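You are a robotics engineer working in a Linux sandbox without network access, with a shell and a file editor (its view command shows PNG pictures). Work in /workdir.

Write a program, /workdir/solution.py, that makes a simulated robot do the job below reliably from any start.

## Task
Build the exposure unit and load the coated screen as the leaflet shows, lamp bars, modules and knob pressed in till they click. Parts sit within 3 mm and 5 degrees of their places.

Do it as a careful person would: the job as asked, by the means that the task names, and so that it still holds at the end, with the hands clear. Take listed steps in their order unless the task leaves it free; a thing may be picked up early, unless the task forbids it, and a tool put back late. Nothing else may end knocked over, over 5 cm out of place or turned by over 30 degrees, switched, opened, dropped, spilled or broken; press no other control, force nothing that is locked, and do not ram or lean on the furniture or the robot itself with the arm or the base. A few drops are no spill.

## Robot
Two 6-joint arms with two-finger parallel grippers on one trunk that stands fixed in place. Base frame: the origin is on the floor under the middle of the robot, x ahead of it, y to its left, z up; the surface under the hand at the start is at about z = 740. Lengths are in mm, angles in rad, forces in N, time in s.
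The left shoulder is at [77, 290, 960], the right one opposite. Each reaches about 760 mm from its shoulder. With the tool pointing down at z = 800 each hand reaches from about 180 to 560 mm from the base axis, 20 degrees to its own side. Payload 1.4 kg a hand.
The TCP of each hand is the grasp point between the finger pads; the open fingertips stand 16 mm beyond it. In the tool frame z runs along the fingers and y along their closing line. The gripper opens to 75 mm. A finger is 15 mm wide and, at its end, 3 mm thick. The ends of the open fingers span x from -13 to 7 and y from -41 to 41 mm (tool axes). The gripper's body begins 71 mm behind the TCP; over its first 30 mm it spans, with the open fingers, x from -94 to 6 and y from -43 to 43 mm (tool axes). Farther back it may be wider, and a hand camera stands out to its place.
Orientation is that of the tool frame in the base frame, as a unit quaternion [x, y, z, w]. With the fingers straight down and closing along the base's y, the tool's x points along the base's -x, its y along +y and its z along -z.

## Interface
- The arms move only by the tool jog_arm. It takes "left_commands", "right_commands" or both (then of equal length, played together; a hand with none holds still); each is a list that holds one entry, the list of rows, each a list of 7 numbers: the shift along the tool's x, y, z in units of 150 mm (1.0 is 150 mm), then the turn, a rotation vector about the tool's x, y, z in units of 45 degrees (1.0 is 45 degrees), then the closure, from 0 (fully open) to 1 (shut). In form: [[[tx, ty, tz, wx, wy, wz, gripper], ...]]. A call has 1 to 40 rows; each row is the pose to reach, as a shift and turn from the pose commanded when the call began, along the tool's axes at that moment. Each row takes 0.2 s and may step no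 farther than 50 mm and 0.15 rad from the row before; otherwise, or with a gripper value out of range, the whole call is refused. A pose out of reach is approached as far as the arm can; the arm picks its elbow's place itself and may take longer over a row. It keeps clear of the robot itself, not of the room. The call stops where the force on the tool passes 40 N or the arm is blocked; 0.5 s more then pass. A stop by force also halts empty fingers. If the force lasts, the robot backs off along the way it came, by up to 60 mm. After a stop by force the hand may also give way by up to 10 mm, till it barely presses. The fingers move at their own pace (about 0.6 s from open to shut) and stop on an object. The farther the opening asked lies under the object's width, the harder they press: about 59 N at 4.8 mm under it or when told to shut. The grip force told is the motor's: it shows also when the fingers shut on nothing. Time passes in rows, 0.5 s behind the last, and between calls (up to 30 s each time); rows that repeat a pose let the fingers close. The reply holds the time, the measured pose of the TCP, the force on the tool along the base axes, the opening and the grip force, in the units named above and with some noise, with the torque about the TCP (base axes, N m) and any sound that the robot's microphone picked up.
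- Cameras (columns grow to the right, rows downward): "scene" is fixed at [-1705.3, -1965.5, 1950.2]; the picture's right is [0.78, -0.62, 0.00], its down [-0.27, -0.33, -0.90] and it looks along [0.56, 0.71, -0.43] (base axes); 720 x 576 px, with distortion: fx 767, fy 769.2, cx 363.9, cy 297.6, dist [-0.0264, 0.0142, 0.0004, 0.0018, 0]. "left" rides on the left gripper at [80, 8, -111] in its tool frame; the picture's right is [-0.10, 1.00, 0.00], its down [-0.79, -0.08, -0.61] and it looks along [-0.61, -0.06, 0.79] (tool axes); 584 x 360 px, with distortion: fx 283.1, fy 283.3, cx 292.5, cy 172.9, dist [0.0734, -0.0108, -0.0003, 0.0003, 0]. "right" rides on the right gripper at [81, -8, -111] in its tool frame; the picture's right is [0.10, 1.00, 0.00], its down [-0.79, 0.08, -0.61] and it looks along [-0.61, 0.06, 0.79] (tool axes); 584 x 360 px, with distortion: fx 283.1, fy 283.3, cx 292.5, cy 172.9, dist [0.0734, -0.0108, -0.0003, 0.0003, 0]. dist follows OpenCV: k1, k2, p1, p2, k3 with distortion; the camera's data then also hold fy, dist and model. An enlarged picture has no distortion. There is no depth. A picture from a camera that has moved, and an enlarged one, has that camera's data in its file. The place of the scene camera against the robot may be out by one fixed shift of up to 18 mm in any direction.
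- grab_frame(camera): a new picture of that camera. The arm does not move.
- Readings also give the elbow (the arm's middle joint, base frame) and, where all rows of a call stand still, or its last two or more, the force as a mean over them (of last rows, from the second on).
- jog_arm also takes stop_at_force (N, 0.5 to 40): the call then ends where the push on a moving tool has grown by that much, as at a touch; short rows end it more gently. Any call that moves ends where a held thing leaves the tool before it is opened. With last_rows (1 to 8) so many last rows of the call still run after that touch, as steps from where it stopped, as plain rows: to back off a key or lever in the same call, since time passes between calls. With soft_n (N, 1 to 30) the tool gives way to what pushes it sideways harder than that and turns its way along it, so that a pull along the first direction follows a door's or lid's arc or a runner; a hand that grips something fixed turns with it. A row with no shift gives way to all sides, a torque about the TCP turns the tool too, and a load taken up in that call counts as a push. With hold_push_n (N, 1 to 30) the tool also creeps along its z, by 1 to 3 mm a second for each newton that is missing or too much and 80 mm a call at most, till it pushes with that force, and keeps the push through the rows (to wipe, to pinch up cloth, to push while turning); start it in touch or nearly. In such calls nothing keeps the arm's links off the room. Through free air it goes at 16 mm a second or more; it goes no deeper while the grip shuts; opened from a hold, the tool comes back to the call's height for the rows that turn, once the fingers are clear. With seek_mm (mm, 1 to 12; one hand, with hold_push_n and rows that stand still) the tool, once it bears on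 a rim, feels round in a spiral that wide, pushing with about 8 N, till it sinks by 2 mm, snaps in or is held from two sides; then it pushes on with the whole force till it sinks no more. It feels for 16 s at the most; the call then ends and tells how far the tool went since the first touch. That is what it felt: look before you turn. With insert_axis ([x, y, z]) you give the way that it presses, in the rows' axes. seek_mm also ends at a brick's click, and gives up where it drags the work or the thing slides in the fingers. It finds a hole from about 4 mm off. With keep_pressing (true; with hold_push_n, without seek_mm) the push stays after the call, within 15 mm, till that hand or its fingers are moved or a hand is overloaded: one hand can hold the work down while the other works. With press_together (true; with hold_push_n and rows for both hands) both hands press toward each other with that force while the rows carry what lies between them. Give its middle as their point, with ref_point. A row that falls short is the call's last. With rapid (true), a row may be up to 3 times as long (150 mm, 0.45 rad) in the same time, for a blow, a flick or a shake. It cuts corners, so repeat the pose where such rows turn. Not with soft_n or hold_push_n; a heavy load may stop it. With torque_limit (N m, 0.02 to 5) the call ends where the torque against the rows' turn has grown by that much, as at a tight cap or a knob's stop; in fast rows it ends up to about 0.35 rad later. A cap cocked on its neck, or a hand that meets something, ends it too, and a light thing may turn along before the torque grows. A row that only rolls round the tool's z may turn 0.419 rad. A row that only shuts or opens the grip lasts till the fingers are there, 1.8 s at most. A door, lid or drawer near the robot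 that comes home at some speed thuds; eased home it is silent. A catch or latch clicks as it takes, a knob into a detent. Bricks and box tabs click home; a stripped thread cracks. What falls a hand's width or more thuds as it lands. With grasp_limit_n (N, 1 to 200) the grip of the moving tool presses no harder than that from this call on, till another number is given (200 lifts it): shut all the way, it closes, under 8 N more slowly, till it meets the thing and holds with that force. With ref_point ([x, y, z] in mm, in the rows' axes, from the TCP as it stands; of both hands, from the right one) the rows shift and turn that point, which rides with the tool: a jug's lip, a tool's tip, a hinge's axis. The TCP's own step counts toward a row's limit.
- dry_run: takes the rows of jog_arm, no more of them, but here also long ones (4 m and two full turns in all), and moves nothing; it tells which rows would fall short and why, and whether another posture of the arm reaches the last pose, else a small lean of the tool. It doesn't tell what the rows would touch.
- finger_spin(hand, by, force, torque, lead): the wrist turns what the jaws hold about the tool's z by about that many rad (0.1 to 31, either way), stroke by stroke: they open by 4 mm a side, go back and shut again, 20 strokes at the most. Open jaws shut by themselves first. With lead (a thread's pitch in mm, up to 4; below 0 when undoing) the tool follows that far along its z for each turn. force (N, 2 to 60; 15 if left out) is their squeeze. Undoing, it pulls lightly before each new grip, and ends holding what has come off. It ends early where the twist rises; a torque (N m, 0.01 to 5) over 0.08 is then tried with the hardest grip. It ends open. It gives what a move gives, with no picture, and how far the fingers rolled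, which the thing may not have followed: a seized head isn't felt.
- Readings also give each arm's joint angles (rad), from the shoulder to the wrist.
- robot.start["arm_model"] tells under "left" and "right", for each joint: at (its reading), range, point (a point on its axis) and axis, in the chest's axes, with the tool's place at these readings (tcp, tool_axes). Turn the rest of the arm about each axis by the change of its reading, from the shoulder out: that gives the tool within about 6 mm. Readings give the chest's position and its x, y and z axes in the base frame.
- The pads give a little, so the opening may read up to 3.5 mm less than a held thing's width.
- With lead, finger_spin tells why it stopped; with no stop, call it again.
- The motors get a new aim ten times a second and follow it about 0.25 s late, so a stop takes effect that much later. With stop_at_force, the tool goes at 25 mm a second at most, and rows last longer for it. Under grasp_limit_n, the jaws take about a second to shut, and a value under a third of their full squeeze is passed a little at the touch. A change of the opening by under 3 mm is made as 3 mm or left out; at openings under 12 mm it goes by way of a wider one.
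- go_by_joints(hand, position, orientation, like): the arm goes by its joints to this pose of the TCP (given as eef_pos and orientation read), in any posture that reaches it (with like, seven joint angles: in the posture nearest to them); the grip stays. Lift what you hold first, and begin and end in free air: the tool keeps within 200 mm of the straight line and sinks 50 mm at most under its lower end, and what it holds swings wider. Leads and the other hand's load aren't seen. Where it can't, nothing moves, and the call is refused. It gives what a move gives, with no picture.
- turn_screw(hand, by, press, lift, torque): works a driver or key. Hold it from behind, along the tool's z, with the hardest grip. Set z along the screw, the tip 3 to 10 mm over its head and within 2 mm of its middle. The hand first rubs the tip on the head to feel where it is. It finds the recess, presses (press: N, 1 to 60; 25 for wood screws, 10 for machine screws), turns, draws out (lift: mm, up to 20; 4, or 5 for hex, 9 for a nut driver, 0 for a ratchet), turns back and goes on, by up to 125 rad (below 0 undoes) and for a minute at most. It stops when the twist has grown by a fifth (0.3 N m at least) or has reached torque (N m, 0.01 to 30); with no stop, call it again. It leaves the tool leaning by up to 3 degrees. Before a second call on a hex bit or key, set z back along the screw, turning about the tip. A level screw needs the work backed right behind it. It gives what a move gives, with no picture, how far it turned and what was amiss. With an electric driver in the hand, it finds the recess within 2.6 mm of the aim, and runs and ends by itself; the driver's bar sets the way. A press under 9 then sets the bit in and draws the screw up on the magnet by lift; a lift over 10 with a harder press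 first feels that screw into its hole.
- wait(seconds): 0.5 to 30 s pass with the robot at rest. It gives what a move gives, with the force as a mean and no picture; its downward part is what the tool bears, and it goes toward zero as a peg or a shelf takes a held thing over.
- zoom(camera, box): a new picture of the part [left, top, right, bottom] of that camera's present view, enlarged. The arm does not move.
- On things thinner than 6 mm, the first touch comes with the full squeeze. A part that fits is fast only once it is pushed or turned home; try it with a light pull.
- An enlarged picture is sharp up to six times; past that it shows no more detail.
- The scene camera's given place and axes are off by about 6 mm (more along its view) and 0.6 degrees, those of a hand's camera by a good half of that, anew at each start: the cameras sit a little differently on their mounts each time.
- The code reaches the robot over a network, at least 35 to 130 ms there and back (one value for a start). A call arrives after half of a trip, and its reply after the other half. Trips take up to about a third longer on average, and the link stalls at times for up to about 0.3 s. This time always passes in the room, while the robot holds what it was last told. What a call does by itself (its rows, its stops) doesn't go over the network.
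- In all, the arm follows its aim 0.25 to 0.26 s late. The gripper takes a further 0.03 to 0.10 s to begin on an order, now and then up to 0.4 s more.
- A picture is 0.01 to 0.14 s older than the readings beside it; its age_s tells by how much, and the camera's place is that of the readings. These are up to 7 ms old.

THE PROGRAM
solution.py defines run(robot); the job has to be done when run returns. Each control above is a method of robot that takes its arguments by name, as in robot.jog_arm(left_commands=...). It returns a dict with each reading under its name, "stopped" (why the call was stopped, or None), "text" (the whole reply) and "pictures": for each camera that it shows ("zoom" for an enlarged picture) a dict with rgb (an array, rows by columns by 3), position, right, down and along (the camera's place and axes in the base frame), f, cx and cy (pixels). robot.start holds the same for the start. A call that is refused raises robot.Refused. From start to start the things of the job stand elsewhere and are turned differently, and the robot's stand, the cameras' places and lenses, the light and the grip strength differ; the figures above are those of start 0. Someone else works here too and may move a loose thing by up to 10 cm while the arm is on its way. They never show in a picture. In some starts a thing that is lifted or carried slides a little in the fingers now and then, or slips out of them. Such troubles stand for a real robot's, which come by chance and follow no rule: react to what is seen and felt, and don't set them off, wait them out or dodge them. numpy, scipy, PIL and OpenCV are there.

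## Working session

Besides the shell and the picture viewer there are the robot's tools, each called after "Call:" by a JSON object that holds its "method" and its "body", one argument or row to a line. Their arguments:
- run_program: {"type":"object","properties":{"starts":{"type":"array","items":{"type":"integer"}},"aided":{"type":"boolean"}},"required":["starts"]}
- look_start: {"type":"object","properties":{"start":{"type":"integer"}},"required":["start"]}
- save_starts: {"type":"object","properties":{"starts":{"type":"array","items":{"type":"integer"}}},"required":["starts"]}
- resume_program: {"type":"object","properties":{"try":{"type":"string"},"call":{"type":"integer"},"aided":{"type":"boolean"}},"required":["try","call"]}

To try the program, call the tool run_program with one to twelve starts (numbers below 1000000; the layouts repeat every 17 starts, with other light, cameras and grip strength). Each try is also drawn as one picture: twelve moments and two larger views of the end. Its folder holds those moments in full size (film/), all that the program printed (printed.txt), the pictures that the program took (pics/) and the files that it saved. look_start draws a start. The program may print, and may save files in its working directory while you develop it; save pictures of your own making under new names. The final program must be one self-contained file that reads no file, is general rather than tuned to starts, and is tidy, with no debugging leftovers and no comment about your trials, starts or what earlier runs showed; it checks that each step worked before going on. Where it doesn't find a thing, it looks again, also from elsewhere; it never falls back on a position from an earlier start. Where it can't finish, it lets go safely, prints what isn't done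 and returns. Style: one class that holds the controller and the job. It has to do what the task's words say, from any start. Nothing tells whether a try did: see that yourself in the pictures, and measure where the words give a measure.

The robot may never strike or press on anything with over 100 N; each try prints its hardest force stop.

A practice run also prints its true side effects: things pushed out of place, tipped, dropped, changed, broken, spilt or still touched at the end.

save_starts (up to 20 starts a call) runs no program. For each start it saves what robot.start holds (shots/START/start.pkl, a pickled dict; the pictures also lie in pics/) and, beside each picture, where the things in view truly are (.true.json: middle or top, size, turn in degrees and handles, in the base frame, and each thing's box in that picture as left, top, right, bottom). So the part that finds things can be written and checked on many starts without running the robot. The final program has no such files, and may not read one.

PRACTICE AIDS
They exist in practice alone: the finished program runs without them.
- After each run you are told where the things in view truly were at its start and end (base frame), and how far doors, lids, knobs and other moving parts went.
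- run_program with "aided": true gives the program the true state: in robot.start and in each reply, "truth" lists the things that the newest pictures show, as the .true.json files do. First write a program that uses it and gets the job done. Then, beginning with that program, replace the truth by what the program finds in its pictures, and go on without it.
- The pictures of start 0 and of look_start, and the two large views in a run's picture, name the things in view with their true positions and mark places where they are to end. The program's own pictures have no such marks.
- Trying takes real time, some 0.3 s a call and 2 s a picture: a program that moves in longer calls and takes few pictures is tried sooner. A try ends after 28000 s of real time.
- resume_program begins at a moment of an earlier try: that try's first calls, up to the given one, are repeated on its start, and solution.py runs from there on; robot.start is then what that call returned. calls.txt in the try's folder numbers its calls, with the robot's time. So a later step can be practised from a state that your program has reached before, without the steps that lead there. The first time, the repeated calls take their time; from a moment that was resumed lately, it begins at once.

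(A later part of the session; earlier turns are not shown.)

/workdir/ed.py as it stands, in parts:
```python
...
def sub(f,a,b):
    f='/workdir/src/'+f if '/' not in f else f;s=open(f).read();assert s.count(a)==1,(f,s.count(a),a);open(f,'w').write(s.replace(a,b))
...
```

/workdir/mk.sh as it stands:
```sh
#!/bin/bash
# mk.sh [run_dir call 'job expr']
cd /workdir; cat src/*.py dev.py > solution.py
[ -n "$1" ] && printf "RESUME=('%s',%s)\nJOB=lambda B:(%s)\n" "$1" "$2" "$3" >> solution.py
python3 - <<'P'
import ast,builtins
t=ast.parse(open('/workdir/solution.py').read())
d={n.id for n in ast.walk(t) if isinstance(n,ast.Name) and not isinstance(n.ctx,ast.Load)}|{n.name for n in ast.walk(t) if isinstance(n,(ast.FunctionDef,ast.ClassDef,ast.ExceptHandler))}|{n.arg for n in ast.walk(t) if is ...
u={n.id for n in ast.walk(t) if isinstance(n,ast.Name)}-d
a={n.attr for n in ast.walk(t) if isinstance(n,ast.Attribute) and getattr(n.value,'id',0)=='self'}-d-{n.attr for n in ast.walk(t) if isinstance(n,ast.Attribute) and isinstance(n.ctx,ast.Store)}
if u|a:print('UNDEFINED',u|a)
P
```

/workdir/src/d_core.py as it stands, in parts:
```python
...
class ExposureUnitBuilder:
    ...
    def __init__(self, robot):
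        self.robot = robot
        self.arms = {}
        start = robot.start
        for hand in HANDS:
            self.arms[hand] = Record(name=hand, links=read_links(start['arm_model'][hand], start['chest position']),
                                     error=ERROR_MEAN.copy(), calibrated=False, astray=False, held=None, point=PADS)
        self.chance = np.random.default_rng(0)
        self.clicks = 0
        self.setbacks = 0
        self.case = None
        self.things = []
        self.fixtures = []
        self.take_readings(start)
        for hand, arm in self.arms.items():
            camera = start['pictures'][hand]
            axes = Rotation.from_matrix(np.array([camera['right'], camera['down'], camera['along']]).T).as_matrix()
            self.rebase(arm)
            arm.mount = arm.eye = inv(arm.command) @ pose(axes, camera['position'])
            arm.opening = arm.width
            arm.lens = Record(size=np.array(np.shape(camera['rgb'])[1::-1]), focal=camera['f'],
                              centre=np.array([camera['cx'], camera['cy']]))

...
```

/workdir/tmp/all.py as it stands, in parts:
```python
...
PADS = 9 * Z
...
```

```bash
cd /workdir && cat src/e_find.py src/f_move.py
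```

```text
    # ------------------------------------------------------------ finding things

    def place_of(self, thing):
        """A thing's pose, whether it lies loose, sits in the case or rides in a hand."""
        for arm in self.arms.values():
            if arm.held is thing:
                return tool_pose(arm, arm.q) @ arm.grasp
        return thing.T if thing.seat is None else self.case.T @ thing.seat

    def views(self, pictures, kind, T, skip=None, frame=np.eye(4)):
        """The pictures as views for fitting a model at T, each with the known things that may hide it."""
        model, views = SHAPES[kind], []
        others = [(SHAPES[thing.kind], self.place_of(thing)) for thing in [self.case, *self.things] if thing is not skip]
        for picture in pictures:
            eye, hiders = picture.T[:3, 3], []
            ray = apply(T, model.centre) - eye
            for other, where in others:
                middle = apply(where, other.centre) - eye
                aside = norm(middle - ray * np.clip(middle @ ray / (ray @ ray), 0, 1))
                if aside < (norm(model.size) + norm(other.size)) / 2:
                    hiders.append((other, inv(where) @ picture.T))
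            views.append((picture, hiders, inv(picture.T) @ frame))
        return views

    def find_fixtures(self, pictures):
        """The two mats and the leaflet, which the hands and the case have to keep clear of."""
        flat, y = stiffness(50, 50, .1, .05, .05, 10), self.case.T[1, 3]
        self.fixtures = []
        views = [(picture, [], inv(picture.T)) for picture in pictures]
        trials = [('leaflet', (25, 12, 8, 4, 2), [shift((x, y + side, TABLE)) for x in (660, 710, 760)
                                                  for side in (-70, 0, 70)])]
        for hand in HANDS:
            region = np.array([[360, -115], [590, 115]]) + [0, y + 290 * SIDE[hand]]
            turns = pose(rz(np.arange(-15, 16, 3)), -6 * Z)
            trials.append(('mat', (8, 4, 2), [T for picture in pictures if picture.arm.name == hand for _, T in
                                              scan(picture, picture.mask, SHAPES['mat'], turns, region, 5)[:1]]))
        for kind, blurs, guesses in trials:
            fits = [fit(views, SHAPES[kind], T, flat, blurs) for T in guesses]
            best = max(fits, key=lambda found: found.score * min(found.share, 1.5), default=None)
            if best and best.score > .4:
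                self.fixtures.append(Record(kind=kind, T=best.T, seat=None))
        mats = [fixture for fixture in self.fixtures if fixture.kind == 'mat']
        if not mats:
            raise Setback('the work mats are not in view')
        self.fixtures += [Record(kind='pegs', T=mat.T, seat=None) for mat in mats if mat.T[1, 3] > y]
        for arm in self.arms.values():
            arm.mat_colour = np.median(np.vstack([
                picture.image[silhouette(picture, SHAPES['mat'], mat.T) > picture.mask]
                for picture in pictures if picture.arm is arm for mat in mats]), axis=0)

    def surface(self, *skip):
        """The height map of all that is not in a hand or to be skipped."""
        skip = [*skip, *(arm.held for arm in self.arms.values())]
        return height_map([(SHAPES[thing.kind], self.place_of(thing)) for thing in [self.case, *self.fixtures, *self.things]
                           if not any(thing is other for other in skip)])

    def judge(self, pictures, kind, T, ground, blurs=(6, 4, 2.5, 1.5, .8, .4)):
        """Fits a loose part from a guess; the merit drops unless it has the part's colours and rests on the ground."""
        model = SHAPES[kind]
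        found = fit(self.views(pictures, kind, T), model, T, stiffness(10, 10, 3, 8, 8, 15), blurs, slack=1.2)
        placed = apply(found.T, model.edges['point'])
        if not found.matches or headroom(ground.low, placed) < -7 or headroom(ground.high, placed) > 7:
            found.score, found.merit = 0, -1e3
            return found
        pixels = np.vstack([match.picture.image[cv2.erode(silhouette(match.picture, model, found.T), None)
                                                > match.picture.mask][::5] for match in found.matches])
        found.colour = coloured(pixels, pictures[0].arm.mat_colour, PARTS[kind].colours).sum() / (len(pixels) + 1)
        doubt = max(0, .6 - found.colour) + .015 * (1 - found.T[2, 2])
        found.score, found.merit = found.score * (1 - doubt), found.merit - .5 * doubt * found.sought
        return found

    def ground(self):
        heights = self.surface(*(fixture for fixture in self.fixtures if fixture.kind == 'pegs'))
        return Record(heights=heights, low=-widened(-heights, 4), high=widened(heights, 4))

    def search(self, pictures, kind, region):
        """Fits of a kind of part anywhere in a region, the likeliest first and none on top of another."""
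        model, part, ground = SHAPES[kind], PARTS[kind], self.ground()
        cell, points = 3.5 if model.size[1] > 80 else 2, model.edges['point']
        guesses = []
        for picture in pictures:
            mask = picture.mask + sum(silhouette(picture, SHAPES[thing.kind], self.place_of(thing)) for thing in self.things)
            for score, T in scan(picture, mask, model, rests(kind, cell), region, cell, part.colours)[:2 + 2 * part.count]:
                ray = picture.T[:3, 3] - apply(T, model.centre)
                raised = shift(np.arange(-6, 100, 3)[:, None] * ray / ray[2]) @ T
                guesses.append((score, raised[np.argmax(headroom(ground.heights, apply(raised, points)) > -4)]))
        guesses.sort(key=lambda guess: -guess[0])
        fits = [self.judge(pictures, kind, T, ground) for _, T in guesses[:8 + 8 * part.count]]
        kept = []
        for found in sorted(fits, key=lambda found: -found.merit):
            if found.score > .4 and all(norm(difference(found.T, other.T, model.centre)[:3]) > 22 for other in kept):
                kept.append(found)
        return kept

    def identify(self, pictures, kind, T):
        """The best fit near a guess, among all the ways that the part may lie there."""
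        model, ground = SHAPES[kind], self.ground()
        region = apply(T, model.centre)[:2] + np.array([[-25], [25]])
        fits = [self.judge(pictures, kind, T, ground), *(found for found in self.search(pictures, kind, region)
                                                         if norm(difference(found.T, T, model.centre)[:2]) < 30)]
        T = max(fits, key=lambda found: found.merit).T
        if norm(model.size) < 75:
            middle = apply(T, model.centre)
            fits += [self.judge(pictures, kind, shift(middle - apply(rest, model.centre)) @ rest, ground)
                     for rest in rests(kind, 9)[::3]]
        for _ in range(2):
            T = max(fits, key=lambda found: found.merit).T
            guesses = [T @ over for over in turnovers(model)]
            guesses += [nudged(T, step, model.centre) for step in self.chance.normal(0, [2] * 3 + [6 / norm(model.size)] * 3, (5, 6))]
            fits += [self.judge(pictures, kind, guess, ground, (2, 1.4, 1, .7, .5, .4)) for guess in guesses]
        return self.laid_flat(pictures, kind, max(fits, key=lambda found: found.merit), ground)

    def laid_flat(self, pictures, kind, found, ground):
        """Takes the small tilt out of a fit that has level ground under it."""
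        model, axis = SHAPES[kind], found.T[:3, np.abs(found.T[2, :3]).argmax()]
        if not PARTS[kind].period and abs(found.T[2, 2]) < .5:
            axis = unit(Z - found.T[2, 2] * found.T[:3, 2])
        middle, tilt = apply(found.T, model.centre), np.cross(axis * np.sign(axis[2]), Z)
        level = ground.heights[map_index(apply(found.T, model.edges['point']))].max()
        if found.matches and norm(tilt) < .3 and ground.low[map_index(middle)] > level - 1:
            T = about(middle, rotation(tilt)) @ found.T
            T[2, 3] += level - apply(T, model.corners)[:, 2].min()
            flat = fit(self.views(pictures, kind, T), model, T, stiffness(5, 5, .7, .1, .1, 10), slack=1)
            if flat.merit > .8 * found.merit:
                found.T = flat.T
        found.T = shift(np.clip(-headroom(ground.low, apply(found.T, model.edges['point'])), 0, 4) * Z) @ found.T
        return found

    # ------------------------------------------------------------ moving

    def obstacles(self, *skip):
        heights = self.surface(*skip)
        near = widened(heights, 2)
        wide = widened(near, 4)
        return Record(heights=heights, near=near, wide=wide, far=widened(wide, 10))

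    @staticmethod
    def leeway(arm, q):
        """How far the joints are from their limits and the elbow from stretching, in rad."""
        return np.minimum(np.minimum(q - arm.links.range[:, 0], arm.links.range[:, 1] - q).min(-1), q[..., 2] + .95)

    @staticmethod
    def clearance(arm, T, heights):
        """Room in mm that the hand's bulk has over a surface and beside the robot, the parked arm and the wall."""
        bulk = apply(T, BULK)
        x, y = bulk[..., 0], bulk[..., 1] * SIDE[arm.name]
        beside = np.min([x - 135, np.hypot(x - 60, y - 300) - 90, 720 - y, np.hypot(x - 130, y + 400) - 200], axis=(0, -1))
        return np.minimum(headroom(heights, bulk) - 3, 3 * beside)

    def play(self, arm, path, openings=None, trim=None, push=None):
        """Sends joint angles as rows, led by a trim and by what a steadily changing push needs.

        A call that is cut short is a setback."""
        path, arm.trim = np.array(path), arm.trim if trim is None else trim
        pushes = np.linspace(arm.push, arm.push if push is None else push, len(path) + 1)[1:]
        poses = forward(arm.links, path + arm.trim + strain(arm.links, path, pushes, arm.point))
        openings = np.broadcast_to(arm.opening if openings is None else openings, len(poses))
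        while len(poses):
            steps = inv(arm.command) @ poses[:40]
            turns = rotvec(steps[:, :3, :3])
            count = max(1, np.cumprod(norm(turns, axis=1) < 2).sum())
            rows = np.c_[steps[:, :3, 3] / 150, turns / (45 * DEG), np.clip(1 - openings[:40] / 75, 0, 1)][:count]
            reply = self.call('jog_arm', **{arm.name + '_commands': [rows.tolist()]})
            self.take_readings(reply)
            arm.command, arm.opening = poses[count - 1], openings[count - 1]
            poses, openings = poses[count:], openings[count:]
            if reply['stopped'] or 'out of reach' in reply['text']:
                self.rebase(arm)
                arm.astray = True
                raise Setback(f'the {arm.name} arm was stopped: {reply["stopped"] or "out of reach"}')
        arm.aim, arm.push = path[-1], pushes[-1]

    @staticmethod
    def sweep(arm, start, end, stride=40):
        """Evenly spaced joint angles, eased in at the end, that keep within the limits of a row."""
        poses = forward(arm.links, np.linspace(start, end, 21))
        steps = inv(poses[:-1]) @ poses[1:]
        count = 20 * max(norm(steps[:, :3, 3], axis=1).max() / stride, norm(rotvec(steps[:, :3, :3]), axis=1).max() / .12)
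        share = np.cumsum([.5, *[1] * int(count), .5])
        return start + (end - start) * (share / share[-1])[:, None]

    def slide(self, arm, T, stride=12, push=None):
        """Moves the fingers along a straight line."""
        start = tool_pose(arm, arm.aim)
        step = difference(T, start)
        count = 1 + int(max(norm(step[:3]) / stride, norm(step[3:]) / .08))
        path = readings_for(arm, np.array([nudged(start, step * (k + 1) / count, (0, 0, 0)) for k in range(count)]))
        if self.leeway(arm, path).min() < min(-.1, self.leeway(arm, arm.aim) - .05):
            raise Setback(f'the {arm.name} arm cannot follow a line')
        self.play(arm, path, push=push)

    def step(self, arm, move, stride=12, push=None):
        self.slide(arm, shift(move) @ tool_pose(arm, arm.aim), stride, push)

    def bear(self, arm, push):
        """Stays where the hand has got to and pushes there with this force."""
        rows = 2 + int(max(norm(push - arm.push) / 2, np.abs(arm.q - arm.aim).max() / .03))
        self.play(arm, np.linspace(arm.aim, arm.q, rows + 1)[1:], trim=np.zeros(6), push=push)

    def settle(self, arm, T):
        """Goes to T nearby so that friction holds each joint back as it will on the way down from there."""
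        q = readings_for(arm, T)
        if self.leeway(arm, q) < -.1:
            raise Setback(f'the {arm.name} arm does not reach')
        lead = LAG * np.where(readings_for(arm, shift(-10 * Z) @ T) - q < -LAG, -1, 1)
        self.play(arm, [*self.sweep(arm, arm.aim, q - 2.5 * lead, 12), *(q - k * lead for k in (2.5, 1, .4, 0))], trim=.6 * lead)

    def travel(self, arm, goal):
        """Goes to joint angles through free air; away from both ends it stays above anything that may stand loose."""
        obstacles, routes = self.obstacles(), []

        def raised(q, height):
            lifted = q + np.array([0, -1, 0, 1, 0, 0]) * height / norm(forward(arm.links, q)[:2, 3] - arm.links.base[:2])
            return np.clip(lifted, *(arm.links.range + [.02, -.02]).T)

        for first, last in sorted(np.ndindex(5, 5), key=sum):
            stops = [arm.aim, *(raised(q, 35 * k) for q, k in ((arm.aim, first), (goal, last)) if k), goal]
            poses = tool_pose(arm, np.vstack([np.linspace(a, b, 30) for a, b in zip(stops, stops[1:])]))
            points = fingers_at(poses, max(arm.width, arm.opening))
            if arm.held:
                points = np.hstack([points, apply(poses @ arm.grasp, SHAPES[arm.held.kind].edges['point'][::3])])
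            away = norm(poses[:, None, :2, 3] - poses[[0, -1], :2, 3], axis=2).min(1)
            room = np.min([self.clearance(arm, poses, obstacles.far), 3 * (points[..., 0].min(1) - 125),
                           np.where(away < 3, 99, headroom(obstacles.far, points)),
                           np.where(away < 35, 99, points[..., 2].min(1) - TABLE - 72)], axis=0)
            routes.append(((np.minimum(away, 22) - room).max(), stops))
            if routes[-1][0] <= 0:
                break
        stops = min(routes, key=lambda route: route[0])[1]
        path = [*np.vstack([self.sweep(arm, a, b, 25 if arm.held else 40) for a, b in zip(stops, stops[1:])]), goal]
        self.play(arm, path, trim=np.zeros(6))
        if arm.astray and not arm.held:
            arm.astray = False
            self.take_readings(self.call('go_by_joints', hand=arm.name, position=arm.command[:3, 3].tolist(), like=arm.angles,
                                         orientation=Rotation.from_matrix(arm.command[:3, :3]).as_quat().tolist()))

    def approach(self, arm, T):
        self.travel(arm, readings_for(arm, shift(10 * Z) @ T))
        self.settle(arm, T)

    @staticmethod
    def polar(arm, bearing, reach, height, lean=0):
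        """Joint angles for the fingers pointing down, at a bearing toward the arm's own side."""
        swing = rz(bearing * SIDE[arm.name])
        return joints(arm.links, pose(swing @ ry(-lean) @ DOWN, np.r_[arm.links.base[:2], height] + reach * swing @ X))

    def park(self, arm):
        goal = self.polar(arm, 35, 250, 960)
        if np.abs(goal - arm.aim).max() > .05:
            self.travel(arm, goal)

    def call_up(self, arm):
        """Gives an arm the bench to itself."""
        for other in self.arms.values():
            if other is not arm:
                self.park(other)

    def set_opening(self, arm, opening, rows=3):
        self.play(arm, [arm.aim] * (rows + 1), np.r_[np.linspace(arm.width, opening, rows + 1)[1:], opening])

    # ------------------------------------------------------------ first look round

    def lookouts(self, arm, point):
        """Safe postures from which the camera has a point in its free field."""
        q = self.chance.uniform([-1.2, -.4, -.8, -.55, -.45, -1.7], [1.2, 1, 1, .15, .45, 1.7], (40000, 6))
        q[:, 3] -= q[:, 1] + q[:, 2]
        q = np.vstack([arm.aim, q[self.leeway(arm, q) > .08]])
        T = tool_pose(arm, q)
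        camera = T @ arm.eye
        seen = apply(inv(camera), point)
        ray, slope = unit(camera[:, :3, 3] - point), seen[:, :2] / np.maximum(seen[:, 2:], 1)
        good = np.flatnonzero((T[:, 2, 3] > 850) & (T[:, 2, 3] < 1000) & (ray[:, 2] > .5) & (np.abs(slope[:, 0]) < .7)
                              & (np.abs(slope[:, 1] + .28) < .16))
        heights = self.obstacles().far
        good = good[np.minimum(self.clearance(arm, T[good], heights), headroom(heights, fingers_at(T[good], 75))) > 35]
        return Record(q=q[good], ray=ray[good], slope=slope[good], distance=norm(seen[good], axis=1))

    def sweep_bench(self, arm):
        """Wide pictures of the arm's half of the bench, then of the case from postures that differ widely."""
        pictures, case = [], None
        arm.opening = 0
        for bearing, reach in ((20, 235), (-10, 235), (-42, 250), (-35, 390), (-8, 390), (18, 390)):
            goal = self.polar(arm, bearing, reach, 1000 - reach / 6, reach / 30 - 8)
            self.play(arm, [*self.sweep(arm, arm.aim, goal), goal])
            pictures.append(self.snap(arm))
        for picture in pictures[::-1] * 2:
            if not getattr(picture, 'sighting', None):
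                found = self.sight_case(picture, case)
                case = case if found is None else found
        return pictures

    def calibrate(self, arm):
        point = apply(self.case.T, SHAPES['case'].centre)
        posts = self.lookouts(arm, point)
        worth = (np.abs(posts.slope[:, 0]) < .3) * (posts.distance > 240) * posts.ray[:, 2] / posts.distance
        chosen = [worth.argmax()]
        for _ in range(6):
            apart = norm((posts.q[:, None] - posts.q[chosen]) * [1.5, 1, 1, 1, 1.3, .6], axis=2).min(1)
            chosen.append((apart * worth).argmax())
        pictures, arm.opening = [], 75
        for q in sorted(posts.q[chosen], key=lambda q: q[5]):
            self.travel(arm, q)
            pictures.append(self.snap(arm, point, 140))
            self.sight_case(pictures[-1], self.case.T)
        self.solve_eye(arm, pictures)
        return pictures

    def survey(self):
        for arm in self.arms.values():
            self.play(arm, self.sweep(arm, arm.aim, self.polar(arm, 35, 250, 960)))
        wide, close = [], []
        for arm in self.arms.values():
            wide += self.sweep_bench(arm)
            self.play(arm, self.sweep(arm, arm.aim, self.polar(arm, 35, 250, 960)))
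        if not any(picture.sighting for picture in wide):
            raise Setback('the case is not in view')
        self.solve_arms(wide)
        self.find_fixtures(wide)
        for arm in self.arms.values():
            self.call_up(arm)
            close += self.calibrate(arm)
        self.solve_arms(wide + close)
        self.find_fixtures(wide)
        return wide
```

```bash
cd /workdir && cat src/h_handle.py
```

```text
    # ------------------------------------------------------------ handling parts

    def refit(self, picture, thing, *spread, guess=None):
        """Fits a thing to one picture near its known pose; spreads as in stiffness."""
        T = self.place_of(thing) if guess is None else guess
        views = self.views([picture], thing.kind, T, thing)
        return max((fit(views, SHAPES[thing.kind], T, stiffness(*spread), (*coarse, 1.2, .7, .5, .4))
                    for coarse in ((), (4, 2.8, 1.8))), key=lambda found: found.merit)

    def correct(self, arm, miss, pivot):
        """Moves the hand's aim by what a point of it was seen to miss."""
        self.settle(arm, nudged(tool_pose(arm, arm.aim), miss, pivot))

    def close_up(self, arm, thing):
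        model = SHAPES[thing.kind]
        return self.snap(arm, apply(self.place_of(thing), model.centre), norm(model.size) / 2 + 12)

    def pick(self, arm, thing, stance):
        model, down = SHAPES[thing.kind], way_in(stance['tool'])
        gap = min(45, apply(thing.T, model.corners)[:, 2].max() + 24 - stance['tool'][2, 3])
        self.call_up(arm)
        arm.opening = min(75, stance['width'] + stance['margin'])
        self.approach(arm, shift(-gap * down) @ stance['tool'])
        for _ in range(3):
            found = self.refit(self.close_up(arm, thing), thing, 5, 5, .7, .5, .5, 4)
            if found.score < .62:
                raise Setback(f'the {thing.kind} is no longer where it was')
            tool = found.T @ inv(thing.T) @ stance['tool']
            miss = difference(shift(-gap * down) @ tool, tool_pose(arm, arm.q), PADS)
            self.correct(arm, miss, PADS)
            if norm(miss[:2]) < stance['margin'] / 4:
                break
        self.step(arm, gap * down, 6)
        self.set_opening(arm, 0, 4)
        if not -4.5 < arm.width - stance['width'] < 3:
            raise Setback(f'the fingers did not get the {thing.kind}')
        along_pads = difference(inv(tool_pose(arm, arm.q)) @ tool, np.eye(4), PADS) * [1, 0, 1, 0, 1, 0]
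        arm.held, arm.grasp, thing.seat = thing, nudged(np.eye(4), along_pads, PADS) @ stance['grasp'], None
        self.measure_grasp(arm, self.close_up(arm, thing), grounded=True)
        arm.point = apply(arm.grasp, model.centre)
        self.step(arm, 8 * Z, 3, PARTS[thing.kind].weight * Z)
        self.step(arm, 30 * Z)

    def let_go(self, arm, margin=8):
        """Opens the fingers and draws them out."""
        if arm.held:
            arm.held.T, arm.held = self.place_of(arm.held), None
        self.set_opening(arm, min(75, arm.width + margin + 2))
        arm.point = PADS
        self.step(arm, -35 * way_in(tool_pose(arm, arm.aim)), 7, np.zeros(3))

    def land(self, arm, move):
        """Lowers the held part onto what is under it, and hands its weight over."""
        self.step(arm, move, 2.5)
        self.play(arm, [arm.aim] * 2, push=np.zeros(3))

    def measure_grasp(self, arm, picture, grounded=False):
        """Fits the held part between the pads, where one picture tells little about its distance.

        While it stands on the ground its height is known; afterwards a change has to show clearly to be believed."""
        thing, tool = arm.held, tool_pose(arm, arm.q)
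        model, down = SHAPES[thing.kind], way_in(tool) @ tool[:3, :3]
        views, level = self.views([picture], thing.kind, tool @ arm.grasp, thing, tool), np.cross(Y, down)

        def trial(doubt, slides, turns, *guesses):
            turns = np.diag(turns) * DEG
            modes = np.block([[np.diag(slides) @ [level, Y, down], np.zeros((3, 3))],
                              [np.cross(turns, apply(arm.grasp, model.centre) - PADS), turns]])
            fits = [fit(views, model, guess @ arm.grasp, np.linalg.inv(modes.T @ modes),
                        (2.5, 1.7, 1.2, .7, .5, .4), arm.grasp) for guess in (np.eye(4), *guesses)]
            return [(found.merit - doubt, found) for found in fits]

        if grounded:
            trials = trial(0, (3, .5, .1), (.5, .5, .7), *shift(np.outer([-3, 3], level)))
        else:
            trials = [*trial(0, (.03, .1, .03), (.1, .1, .1)),
                      *trial(4, (.03, .1, 4), (.1, .1, .1), *shift(np.outer([-3, 3, 7], down))),
                      *trial(13, (2 if model.size[0] > 100 else .03, .5, 2), (2, 5, 1),
                             *(about(PADS, ry(swing)) for swing in (-18, -8, 8, 18)))]
        found = max(trials, key=lambda entry: entry[0])[1]
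        if found.score > .5:
            arm.grasp = found.T
        return found.score

    def set_down(self, arm, stance):
        """Puts the held part on the bench."""
        self.travel(arm, readings_for(arm, shift(25 * Z) @ stance['tool']))
        self.measure_grasp(arm, self.close_up(arm, arm.held))
        self.settle(arm, shift(10 * Z) @ stance['tool'] @ stance['grasp'] @ inv(arm.grasp))
        self.land(arm, -12.5 * Z)
        self.let_go(arm, stance['margin'])

    def sight_seat(self, arm, thing, seat, base):
        """Looks at a part and its place together; returns that place, measured on a base, and the picture."""
        picture = self.snap(arm, self.place_of(thing)[:3, 3], max(norm(SHAPES[thing.kind].size[:2]) / 2 + 45,
                                                                  120 * (base.kind == 'unit')))
        if arm.held:
            self.measure_grasp(arm, picture)
        found = self.refit(picture, base, 5, 5, 1, .3, .3, 2)
        if found.score < .55:
            raise Setback(f'the {base.kind} is no longer where it was')
        return found.T @ inv(self.place_of(base)) @ self.case.T @ seat, picture

    def line_up(self, arm, seat, base, aside):
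        """Steers the held part by sight to just over its place, and returns how far over."""
        thing, part = arm.held, PARTS[arm.held.kind]
        foot = lattice([-.5, .5], [-.5, .5], [0]) * SHAPES[thing.kind].size * bool(part.period)
        for look in range(7):
            goal = shift((part.entry + HOVER) * Z + aside) @ self.sight_seat(arm, thing, seat, base)[0]
            off = apply(goal, foot) - apply(self.place_of(thing), foot)
            if norm(off[:, :2], axis=1).max() < .5 + .15 * look and np.abs(off[:, 2]).max() < 3:
                return HOVER - off[:, 2].mean()
            miss = difference(goal, self.place_of(thing))
            self.correct(arm, miss * (1 if norm(miss[:3]) > 4 else .6), arm.grasp[:3, 3])
        return HOVER

    def press_home(self, arm, clicks, most):
        """Presses harder and harder until the part clicks; one held slightly askew clicks only as it is let go."""
        for force in np.linspace(9, most, 5):
            if self.clicks == clicks:
                self.bear(arm, -force * Z)
        self.bear(arm, -4 * Z)
        self.bear(arm, np.zeros(3))
        if self.clicks == clicks:
            self.set_opening(arm, arm.width + 6)
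            self.step(arm, 3 * Z)
        if self.clicks == clicks:
            self.set_opening(arm, 0)
        return self.clicks > clicks

    def lower(self, arm, seat):
        """Steers a part that has play in its place down to the very middle of it."""
        thing, landed = arm.held, 0
        for _ in range(12):
            miss = difference(self.sight_seat(arm, thing, seat, self.case)[0], self.place_of(thing))[:3]
            height, aside = -miss[2], .6 * miss * [1, 1, 0]
            if height > 11:
                self.step(arm, aside - 9 * Z, 2.5)
                continue
            if landed and norm(miss[:2]) < .6 + .15 * landed:
                return
            if landed:
                self.step(arm, 9 * Z, 3, PARTS[thing.kind].weight * Z)
                self.correct(arm, np.r_[aside - 2 * Z, 0, 0, 0], PADS)
            self.land(arm, -7 * Z if landed else aside - (max(height, 0) + 1.5) * Z)
            landed += 1

    def insert(self, arm, seat):
        """Puts the held part into its place; where it lands on the rim, that tells its true distance for the next try."""
        thing, part, clicks, most = arm.held, PARTS[arm.held.kind], self.clicks, 26
        base = next(other for other in self.things if other.kind == 'pad') if thing.kind == 'weight' else self.case
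        self.approach(arm, shift((part.entry + 15) * Z) @ self.case.T @ seat @ inv(arm.grasp))
        ahead = unit(np.cross(tool_pose(arm, arm.q)[:3, 1], Z))
        for along, across in ((0, 0), (0, 0), (1, 0), (-1, 0), (0, 1), (0, -1), (2, 0), (-2, 0)):
            gap = self.line_up(arm, seat, base, 1.1 * (along * ahead + across * np.cross(Z, ahead)))
            self.step(arm, -(gap + 7.5) * Z, 2)
            if part.clicks:
                self.bear(arm, -4 * Z)
            goal = self.sight_seat(arm, thing, seat, base)[0]
            *aside, height = (inv(goal) @ self.place_of(thing))[:3, 3]
            if height > part.entry - (1.8 if part.clicks else 3) and not (part.clicks and norm(aside) < 1.2):
                ray = arm.eye[:3, 3] - arm.grasp[:3, 3]
                ray /= tool_pose(arm, arm.q)[2, :3] @ ray
                arm.grasp = shift(np.clip(part.entry - .5 - height, -3, 3) * ray) @ arm.grasp
            elif part.clicks:
                self.step(arm, -max(height, 0) * Z, 4)
                if self.press_home(arm, clicks, most):
                    return
                most = min(most + 3, 33)
            elif self.case.kind == 'unit':
                return self.lower(arm, seat)
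            else:
                return self.land(arm, -(max(height, 0) + 1.5) * Z)
            self.bear(arm, part.weight * Z)
            self.step(arm, (part.entry + HOVER + 4 - (inv(goal) @ self.place_of(thing))[2, 3]) * Z, 4)
            self.settle(arm, shift((part.entry + HOVER) * Z) @ goal @ inv(arm.grasp))
        raise Setback(f'the {thing.kind} does not go in')

    def check_seated(self, arm, thing):
        """Looks whether a part that has been let go sits in its place."""
        goal, picture = self.sight_seat(arm, thing, thing.seat, self.case)
        spread = {'post': (.5, .5, 5, .5, .5, 1), 'weight': (3, 3, .5, .5, .5, 1)}.get(thing.kind, (3, 3, 3, 2, 2, 3))
        found = self.refit(picture, thing, *spread, guess=goal)
        off = difference(found.T, goal, SHAPES[thing.kind].centre)
        if found.score < .5 or norm(off[:2]) > 2.4 or off[2] > 3 or norm(off[3:]) > 3.5 * DEG:
            thing.T, thing.seat = found.T, None
            raise Setback(f'the {thing.kind} does not sit in its place')

    # ------------------------------------------------------------ moving the case

    def lane(self, goal):
        """The room that the case sweeps on its way to a goal."""
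        block = shape(box(0, 0, 296, 206, 0, 40, 'plain'))
        return [(block, nudged(self.case.T, share * difference(goal, self.case.T), (0, 0, 0))) for share in np.linspace(0, 1, 7)]

    def working_place(self):
        """The nearest place between the mats to which the case can be drawn."""
        fixed = height_map([(SHAPES[fixture.kind], fixture.T) for fixture in self.fixtures]) > TABLE + 1
        front = apply(self.case.T, SHAPES['case'].corners)[:, 0].min()
        farthest = min(front - self.bench()[0, 0] + 25, self.case.T[0, 3] - 345)
        moves = [shift((-pull, aside, 0)) @ self.case.T for pull in np.arange(farthest, 20, -20) for aside in (0, 10, -10, 20, -20)]
        touched = (fixed & (height_map(self.lane(self.case.T)[:1]) > TABLE + 1)).sum()
        return next((goal for goal in moves if (fixed & (height_map(self.lane(goal)) > TABLE + 1)).sum() <= touched), self.case.T)

    def rim_hold(self, goal):
        """The arm and the tool's pose on the case's rim, nearly in line with its weight, that serve best for a move."""
        obstacles, options = self.obstacles(self.case), []
        holds = [pose(rz(turned + flip) @ DOWN @ ry(lean), (*point, RIM - 1.5 + abs(lean) / 15)) @ shift(-PADS)
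                 for turned, point in [*((0, (x, y)) for x in range(-40, 21, 10) for y in (-93.5, 93.5)),
                                       *((90, (-138.5, y)) for y in range(-40, 41, 10))]
                 for flip in (0, 180) for lean in range(-30, 31, 10)]
        T = self.case.T @ np.array(holds)
        out_of_line = (apply(T, PADS) - apply(self.case.T, (25, 0, 0)))[:, 1]
        for arm in self.arms.values():
            leeway = np.min([self.leeway(arm, readings_for(arm, shift(up * Z) @ end @ holds))
                             for end in (self.case.T, goal) for up in (0, 50)], axis=0)
            room = np.min([headroom(obstacles.wide, fingers_at(T, 18)), self.clearance(arm, T, obstacles.far),
                           self.clearance(arm, goal @ holds, obstacles.far)], axis=0)
            cost = np.abs(out_of_line) / 15 + 5 * (1 + T[:, 2, 2]) + 12 * np.maximum(0, .4 - leeway) + 100 * ((room < 0) | (leeway < 0))
            options.append((cost.min(), arm, holds[cost.argmin()]))
        cost, arm, hold = min(options, key=lambda option: option[0])
        if cost >= 100:
            raise Setback('the case cannot be taken by its rim')
        return arm, hold

    def slide_case(self, goal):
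        """Slides the case by its rim, with a push that grows until it keeps up."""
        if norm((goal - self.case.T)[:2, 3]) < 15:
            return
        self.find_case()
        arm, hold = self.rim_hold(goal)
        self.call_up(arm)
        arm.opening = 18
        self.approach(arm, shift(25 * Z) @ self.case.T @ hold)
        found = self.refit(self.snap(arm), self.case, 5, 5, 1.5, .3, .3, 2)
        if found.score < .55:
            raise Setback('the case is no longer where it was')
        self.correct(arm, difference(shift(20 * Z) @ found.T @ hold, tool_pose(arm, arm.q), PADS), PADS)
        self.step(arm, -22 * Z, 5)
        self.set_opening(arm, 0)
        if not 1.5 < arm.width < 6:
            raise Setback('the fingers did not get the rim')
        start, way, force = tool_pose(arm, arm.q), (goal - self.case.T)[:3, 3], 5
        for _ in range(30):
            gone = (tool_pose(arm, arm.q) - start)[:3, 3] @ unit(way)
            if gone > norm(way) + 2:
                break
            behind = (tool_pose(arm, arm.aim) - start)[:3, 3] @ unit(way) - gone
            force = np.clip(force + .12 * (behind - 3), 0, 24)
            self.slide(arm, shift(min(gone + 18, norm(way) + 10) * unit(way)) @ start, 3, force * unit(way))
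        self.bear(arm, np.zeros(3))
        self.let_go(arm, 13)
        self.find_case()

    # ------------------------------------------------------------ the job

    def free_hand(self, arm):
        """Puts what the hand still holds back where it took it, and opens the fingers."""
        if arm.opening > 3 and not arm.held:
            return
        self.set_opening(arm, arm.opening, 1)
        if arm.held and arm.source and arm.opening < 3 and arm.width > 6:
            source, arm.source = arm.source, None
            self.step(arm, 25 * Z, 5, PARTS[arm.held.kind].weight * Z)
            self.set_down(arm, source.pick)
        else:
            self.bear(arm, np.zeros(3))
            self.let_go(arm, 14)

    def persist(self, action, *arguments):
        """Does an action; after a setback it frees the hands, looks how things stand and tries again."""
        for self.setbacks in range(6):
            try:
                if self.setbacks:
                    for arm in self.arms.values():
                        self.free_hand(arm)
                    self.find_case()
                    for thing in [thing for thing in self.things if thing.unsure and thing.seat is None]:
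                        self.find_again(thing)
                return action(*arguments)
            except Setback as setback:
                print(f'Trying again, as {setback}.')
        raise Failure

    def advance(self, wanted, seats=(), keep_free=()):
        """Takes the handiest of the loose parts that are wanted one hop toward a seat, or out of the way."""
        self.take_stock()
        things = [thing for thing in self.things if thing.seat is None and wanted(thing)]
        if not things:
            if seats:
                raise Setback('a part is not to be found')
            return
        things[0].unsure = True
        plan = self.choose(things, seats, keep_free)
        thing, arm, things[0].unsure = plan.thing, plan.arm, False
        thing.unsure, arm.source = True, plan
        self.pick(arm, thing, plan.pick)
        if plan.seat is None:
            self.set_down(arm, plan.put)
            self.find_again(thing)
            return
        self.insert(arm, plan.seat)
        thing.seat, arm.source = plan.seat, None
        self.let_go(arm)
        if not PARTS[thing.kind].clicks:
            self.check_seated(arm, thing)

    def open_seats(self, kind, places):
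        taken = [thing.seat[:3, 3] for thing in self.things if thing.kind == kind and thing.seat is not None]
        return [shift(place) for place in places if all(norm(place - other) > 10 for other in taken)]

    def install(self, steps):
        for kind, places in steps:
            for _ in range(5 + 3 * len(places)):
                if self.open_seats(kind, places):
                    self.persist(lambda: self.advance(lambda thing: thing.kind == kind, self.open_seats(kind, places)))
            if self.open_seats(kind, places):
                raise Failure

    def shift_case(self, goal):
        """Clears the way of the case and slides it there."""
        if norm((goal - self.case.T)[:2, 3]) < 15:
            return
        lane = self.lane(goal)
        swept = height_map(lane)

        def blocks(thing):
            return thing.seat is None and swept[map_index(apply(thing.T, SHAPES[thing.kind].edges['point']))].max() > TABLE + 1

        for _ in range(12):
            if any(map(blocks, self.things)):
                self.persist(self.advance, blocks, (), lane)
        self.persist(self.slide_case, goal)

    def build(self):
        self.take_stock(self.survey())
        home = self.case.T
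        self.shift_case(self.working_place())
        self.install(FITTING)
        self.shift_case(home)
        self.install(LOADING[:1])
        self.case.kind = 'unit'
        self.install(LOADING[1:])

    def run(self):
        try:
            self.build()
        except Setback as setback:
            print(f'Giving up, as {setback}.')
        except Failure:
            print('Giving up.')
        for arm in list(self.arms.values()) * 3:
            try:
                self.free_hand(arm)
                self.park(arm)
            except Setback as setback:
                print(f'While clearing the hands, {setback}.')
        undone = [f'{len(self.open_seats(*step))} x {step[0]}' for step in FITTING + LOADING if self.open_seats(*step)]
        print('Not in place: ' + ', '.join(undone) if undone else 'The unit is built and the screen is loaded.')


def run(robot):
    ExposureUnitBuilder(robot).run()
```

```bash
cd /workdir && cat src/g_plan.py
```

```text
    # ------------------------------------------------------------ taking stock

    def nearest_arm(self, point):
        return min(self.arms.values(), key=lambda arm: norm(point - arm.links.base))

    def look_round(self, point, radius, count):
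        """Pictures of a ball round a point from directions that differ."""
        arm = self.nearest_arm(point)
        self.call_up(arm)
        posts, pictures, arm.opening = self.lookouts(arm, point), [], 75
        cost = np.abs(posts.distance - 3.2 * radius) / 150 - 2 * np.minimum(posts.ray[:, 2], .85)
        for _ in range(count if len(cost) else 0):
            best = np.argmin(cost + 1.5 * np.abs(posts.q - arm.aim).max(1))
            cost = cost + 8 * np.maximum(0, .6 - norm(posts.ray - posts.ray[best], axis=1))
            self.travel(arm, posts.q[best])
            pictures.append(self.snap(arm, point, radius))
        return pictures

    def inspect(self, kind, T):
        """Measures a part from close by."""
        model = SHAPES[kind]
        return self.identify(self.look_round(apply(T, model.centre), norm(model.size) / 2 + 20, 3), kind, T)

    def missing(self, kind):
        return PARTS[kind].count - sum(thing.kind == kind for thing in self.things)

    def follow_up(self, pictures, kind, region):
        """Inspects what looks like a missing part in the pictures, and takes into stock what is one."""
        doubtful = []

        def enter(found):
            centre = apply(found.T, SHAPES[kind].centre)
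            if self.missing(kind) and all(norm(centre - apply(self.place_of(thing), SHAPES[thing.kind].centre)) > 12
                                          for thing in self.things):
                self.things.append(Record(kind=kind, T=found.T, seat=None, unsure=False))

        for candidate in self.search(pictures, kind, region)[:self.missing(kind) + 3]:
            if not self.missing(kind) or len(doubtful) >= self.missing(kind) and candidate.score < .6:
                break
            found = self.inspect(kind, candidate.T)
            if found.score > .8:
                enter(found)
            elif found.score > .68:
                doubtful.append(found)
        for found in sorted(doubtful, key=lambda found: -found.score):
            enter(found)

    def bench(self):
        """Low and high corner of the area that the mats and the case span."""
        mats = np.array([fixture.T[:2, 3] for fixture in self.fixtures if fixture.kind == 'mat'])
        middle = np.r_[mats[:, 0].mean(), mats[:, 1].mean() if len(mats) == 2 else self.case.T[1, 3]]
        return middle + np.array([[-175, -415], [175, 415]])

    def take_stock(self, pictures=()):
        """Finds all missing parts: in the given pictures, then in new ones from nearer and nearer."""
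        region = self.bench() + [[-70, -70], [110, 70]]
        for spacing in (None, 260, 170):
            if spacing and any(map(self.missing, PARTS)):
                xs, ys = (np.linspace(low + 90, high - 90, 1 + round((high - low - 180) / spacing)) for low, high in region.T)
                pictures = [picture for point in lattice(xs, ys, [TABLE]) for picture in self.look_round(point, spacing / 2, 1)]
            for kind in filter(self.missing, PARTS):
                self.follow_up(pictures, kind, region)

    def find_again(self, thing):
        """Looks for a part where it was last, then round there, then all over the bench."""
        T, model = self.place_of(thing), SHAPES[thing.kind]
        self.things = [other for other in self.things if other is not thing]
        found = self.inspect(thing.kind, T)
        if found.score > .72:
            self.things.append(Record(kind=thing.kind, T=found.T, seat=None, unsure=False))
            return
        point = np.r_[T[:2, 3], TABLE + 15]
        self.follow_up(self.look_round(point, 130, 3), thing.kind, point[:2] + np.array([[-150], [150]]))
        self.take_stock()

    def find_case(self):
        """Measures the case anew."""
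        point = apply(self.case.T, SHAPES['case'].centre)
        for count, guess in ((1, self.case.T), (3, None)):
            for picture in self.look_round(point, 100 + 30 * count, count):
                T = self.sight_case(picture, guess)
                if T is not None:
                    self.case.T = pose(rz(heading(T[:3, 0])), (*T[:2, 3], TABLE))
                    return
        raise Setback('the case is not in view')

    # ------------------------------------------------------------ planning

    def stances(self, kind, lie, spots, leans, obstacles):
        """Every way for a hand to hold a part that lies so, moved to each of the spots, with its cost."""
        model, ways, rows = SHAPES[kind], grasps(kind), []
        for R, margin, penalty in leans:
            T = lie @ ways.T @ about(PADS, R)
            askance = np.abs((lie @ ways.T)[:, 2, 1])
            chosen = np.flatnonzero((T[:, 2, 2] < -.45) & ((askance < askance.min() + .02) | (PARTS[kind].period > 0)
                                                           | (len(spots) == 1) & (askance < .5)))
            T = T[chosen]
            if leans is TIPPED:
                T[:, 2, 3] -= apply(T @ inv(ways.T[chosen]), model.corners)[..., 2].min(1)
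            if len(spots) > 1:
                above = np.hstack([fingers_at(T, ways.width[chosen]), apply(T, BULK)])[..., 2].min(1) > 0
                T, chosen = T[above], chosen[above]
            for number, arm in enumerate(self.arms.values()):
                for first in range(0, len(spots), 20):
                    poses = spots[first:first + 20, None] @ T
                    leeway = np.min([self.leeway(arm, readings_for(arm, shift(up * Z) @ poses)) for up in (0, 45)], axis=0)
                    spot, way = np.nonzero(leeway > .04)
                    poses, leeway, way = poses[spot, way], leeway[spot, way], chosen[way]
                    fingers = np.hstack([fingers_at(poses, ways.width[way] + extra) for extra in (0, margin)])
                    room, bulk = headroom(obstacles.near, fingers), self.clearance(arm, poses, obstacles.far)
                    sight = unit(apply(poses, arm.eye[:3, 3]) - apply(poses, PADS))[:, 2]
                    row = np.zeros(len(way), STANCE)
                    row['arm'], row['spot'], row['family'] = number, first + spot, 2 * ways.family[way] + number
                    row['tool'], row['grasp'], row['width'], row['margin'] = poses, inv(ways.T[way]), ways.width[way], margin
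                    row['cost'] = (penalty + ways.flaw[way] + 5 * (1 + poses[:, 2, 2]) + 2 * (1 - sight) + 3 * askance[way] ** 2
                                   + 6 * np.maximum(0, .3 - leeway) + np.maximum(0, 1 - bulk / 20)
                                   + np.clip(1 - headroom(obstacles.wide, fingers), 0, 1.5) + .4 * np.maximum(0, 3 - room))
                    rows.append(row[(room > .3) & (bulk > 0)])
        return np.concatenate([np.zeros(0, STANCE), *rows])

    def free_spots(self, kind, lie, heights):
        """Moves that take a part lying at the origin to level, free places."""
        high, low, (near, far) = widened(heights, 14), -widened(-heights, 14), self.bench()
        period = PARTS[kind].period if lie[2, 2] > .9 else 360
        points = lattice(np.arange(near[0] + 15, far[0] - 100, 12), np.arange(near[1] + 20, far[1] - 20, 12), [0])
        points[:, 2] = heights[map_index(points)]
        points = points[(points[:, 2] < TABLE + MAT + 1) & (high - low < 1)[map_index(points)]]
        spots = np.concatenate([np.zeros((0, 4, 4)), *pose(rz(np.arange(0, period or 1, 15)), points[:, None])])
        footprint = apply(spots @ lie, SHAPES[kind].edges['point'][::7])
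        under = map_index(footprint)
        spots = spots[(high[under].max(1) - low[under].min(1) < 1) & (footprint[..., 0].min(1) > near[0] - 10)]
        return self.chance.permutation(spots)[:300 if period else 60]

    def plan(self, thing, seats, keep_free, detours):
        """The next pick and put on the cheapest way to one of the seats or, without seats, to a free place.

        With detours, a part that no one grasp serves at both ends is set down in between and taken anew."""
        kind, here, size = thing.kind, np.eye(4)[None], 2 * grasps(thing.kind).family.max() + 2
        obstacles, small = self.obstacles(thing), SHAPES[kind].size[1] < 45
        around = Record(near=obstacles.near, wide=obstacles.wide, far=self.obstacles().far)
        picks = self.stances(kind, thing.T, here, STRAIGHT + ASKEW * int(norm(SHAPES[kind].size) < 66), around)
        picks['cost'] += 2 * self.setbacks * self.chance.random(len(picks))
        puts, ends = np.zeros(0, STANCE), []
        for seat in seats:
            puts = np.r_[puts, self.stances(kind, self.case.T @ seat, here, [(np.eye(3), 8, 0)], obstacles)]
            ends += [seat] * (len(puts) - len(ends))
        puts['cost'] *= 2

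        def totals(stances):
            return stances['cost'] + least(puts['cost'], puts['family'], size)[stances['family']]

        if detours:
            heights = np.maximum(obstacles.heights, height_map(keep_free))
            for R in [np.eye(3), rx(90)][:1 + (small and thing.T[2, 2] < .7)]:
                lie = resting(SHAPES[kind], R)
                spots = self.free_spots(kind, lie, heights)
                level = self.stances(kind, lie, spots, STRAIGHT[:1], obstacles)
                onward = least(totals(level) if seats else level['cost'], level['spot'], len(spots))
                if small and kind != 'post' and thing.T[2, 2] < .7:
                    level = np.r_[level, self.stances(kind, lie, spots, TIPPED, obstacles)]
                level['cost'] += onward[level['spot']] + 3.5
                puts = np.r_[puts, level]
        if not np.isfinite(totals(picks)).any():
            return Record(thing=thing, cost=np.inf)
        pick = picks[totals(picks).argmin()]
        best = np.where(puts['family'] == pick['family'], puts['cost'], np.inf).argmin()
        pick['grasp'] = puts[best]['grasp']
        return Record(thing=thing, cost=totals(picks).min(), arm=self.arms[HANDS[pick['arm']]], pick=pick, put=puts[best],
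                      seat=ends[best] if best < len(ends) else None)

    def choose(self, things, seats, keep_free):
        """The plan for the handiest of some parts."""
        plans = sorted((self.plan(thing, seats, keep_free, False) for thing in things), key=lambda plan: plan.cost)
        for plan in plans:
            if plan.cost > 7:
                plan = self.plan(plan.thing, seats, keep_free, True)
            if np.isfinite(plan.cost):
                return plan
        raise Setback(f'there is no way to take the {things[0].kind}')
```

```bash
cd /workdir && python3 - <<'P'
from ed import *
sub('src/d_core.py',"calibrated=False, astray=False, held=None, point=PADS)","calibrated=False, astray=False, held=None, grasp=None,\n                                     source=None, point=PADS)")
P
./mk.sh; cat ed.py
```

```text
"""dev: exact replacement helper"""
def sub(f,a,b):
    f='/workdir/src/'+f if '/' not in f else f;s=open(f).read();assert s.count(a)==1,(f,s.count(a),a);open(f,'w').write(s.replace(a,b))
def cut(f,a,z,b=''):
    """replace from a up to (not including) z"""
    f='/workdir/src/'+f if '/' not in f else f;s=open(f).read();assert s.count(a)==1,(f,s.count(a),a);i=s.index(a);j=s.index(z,i+1) if z else len(s);open(f,'w').write(s[:i]+b+s[j:])
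```

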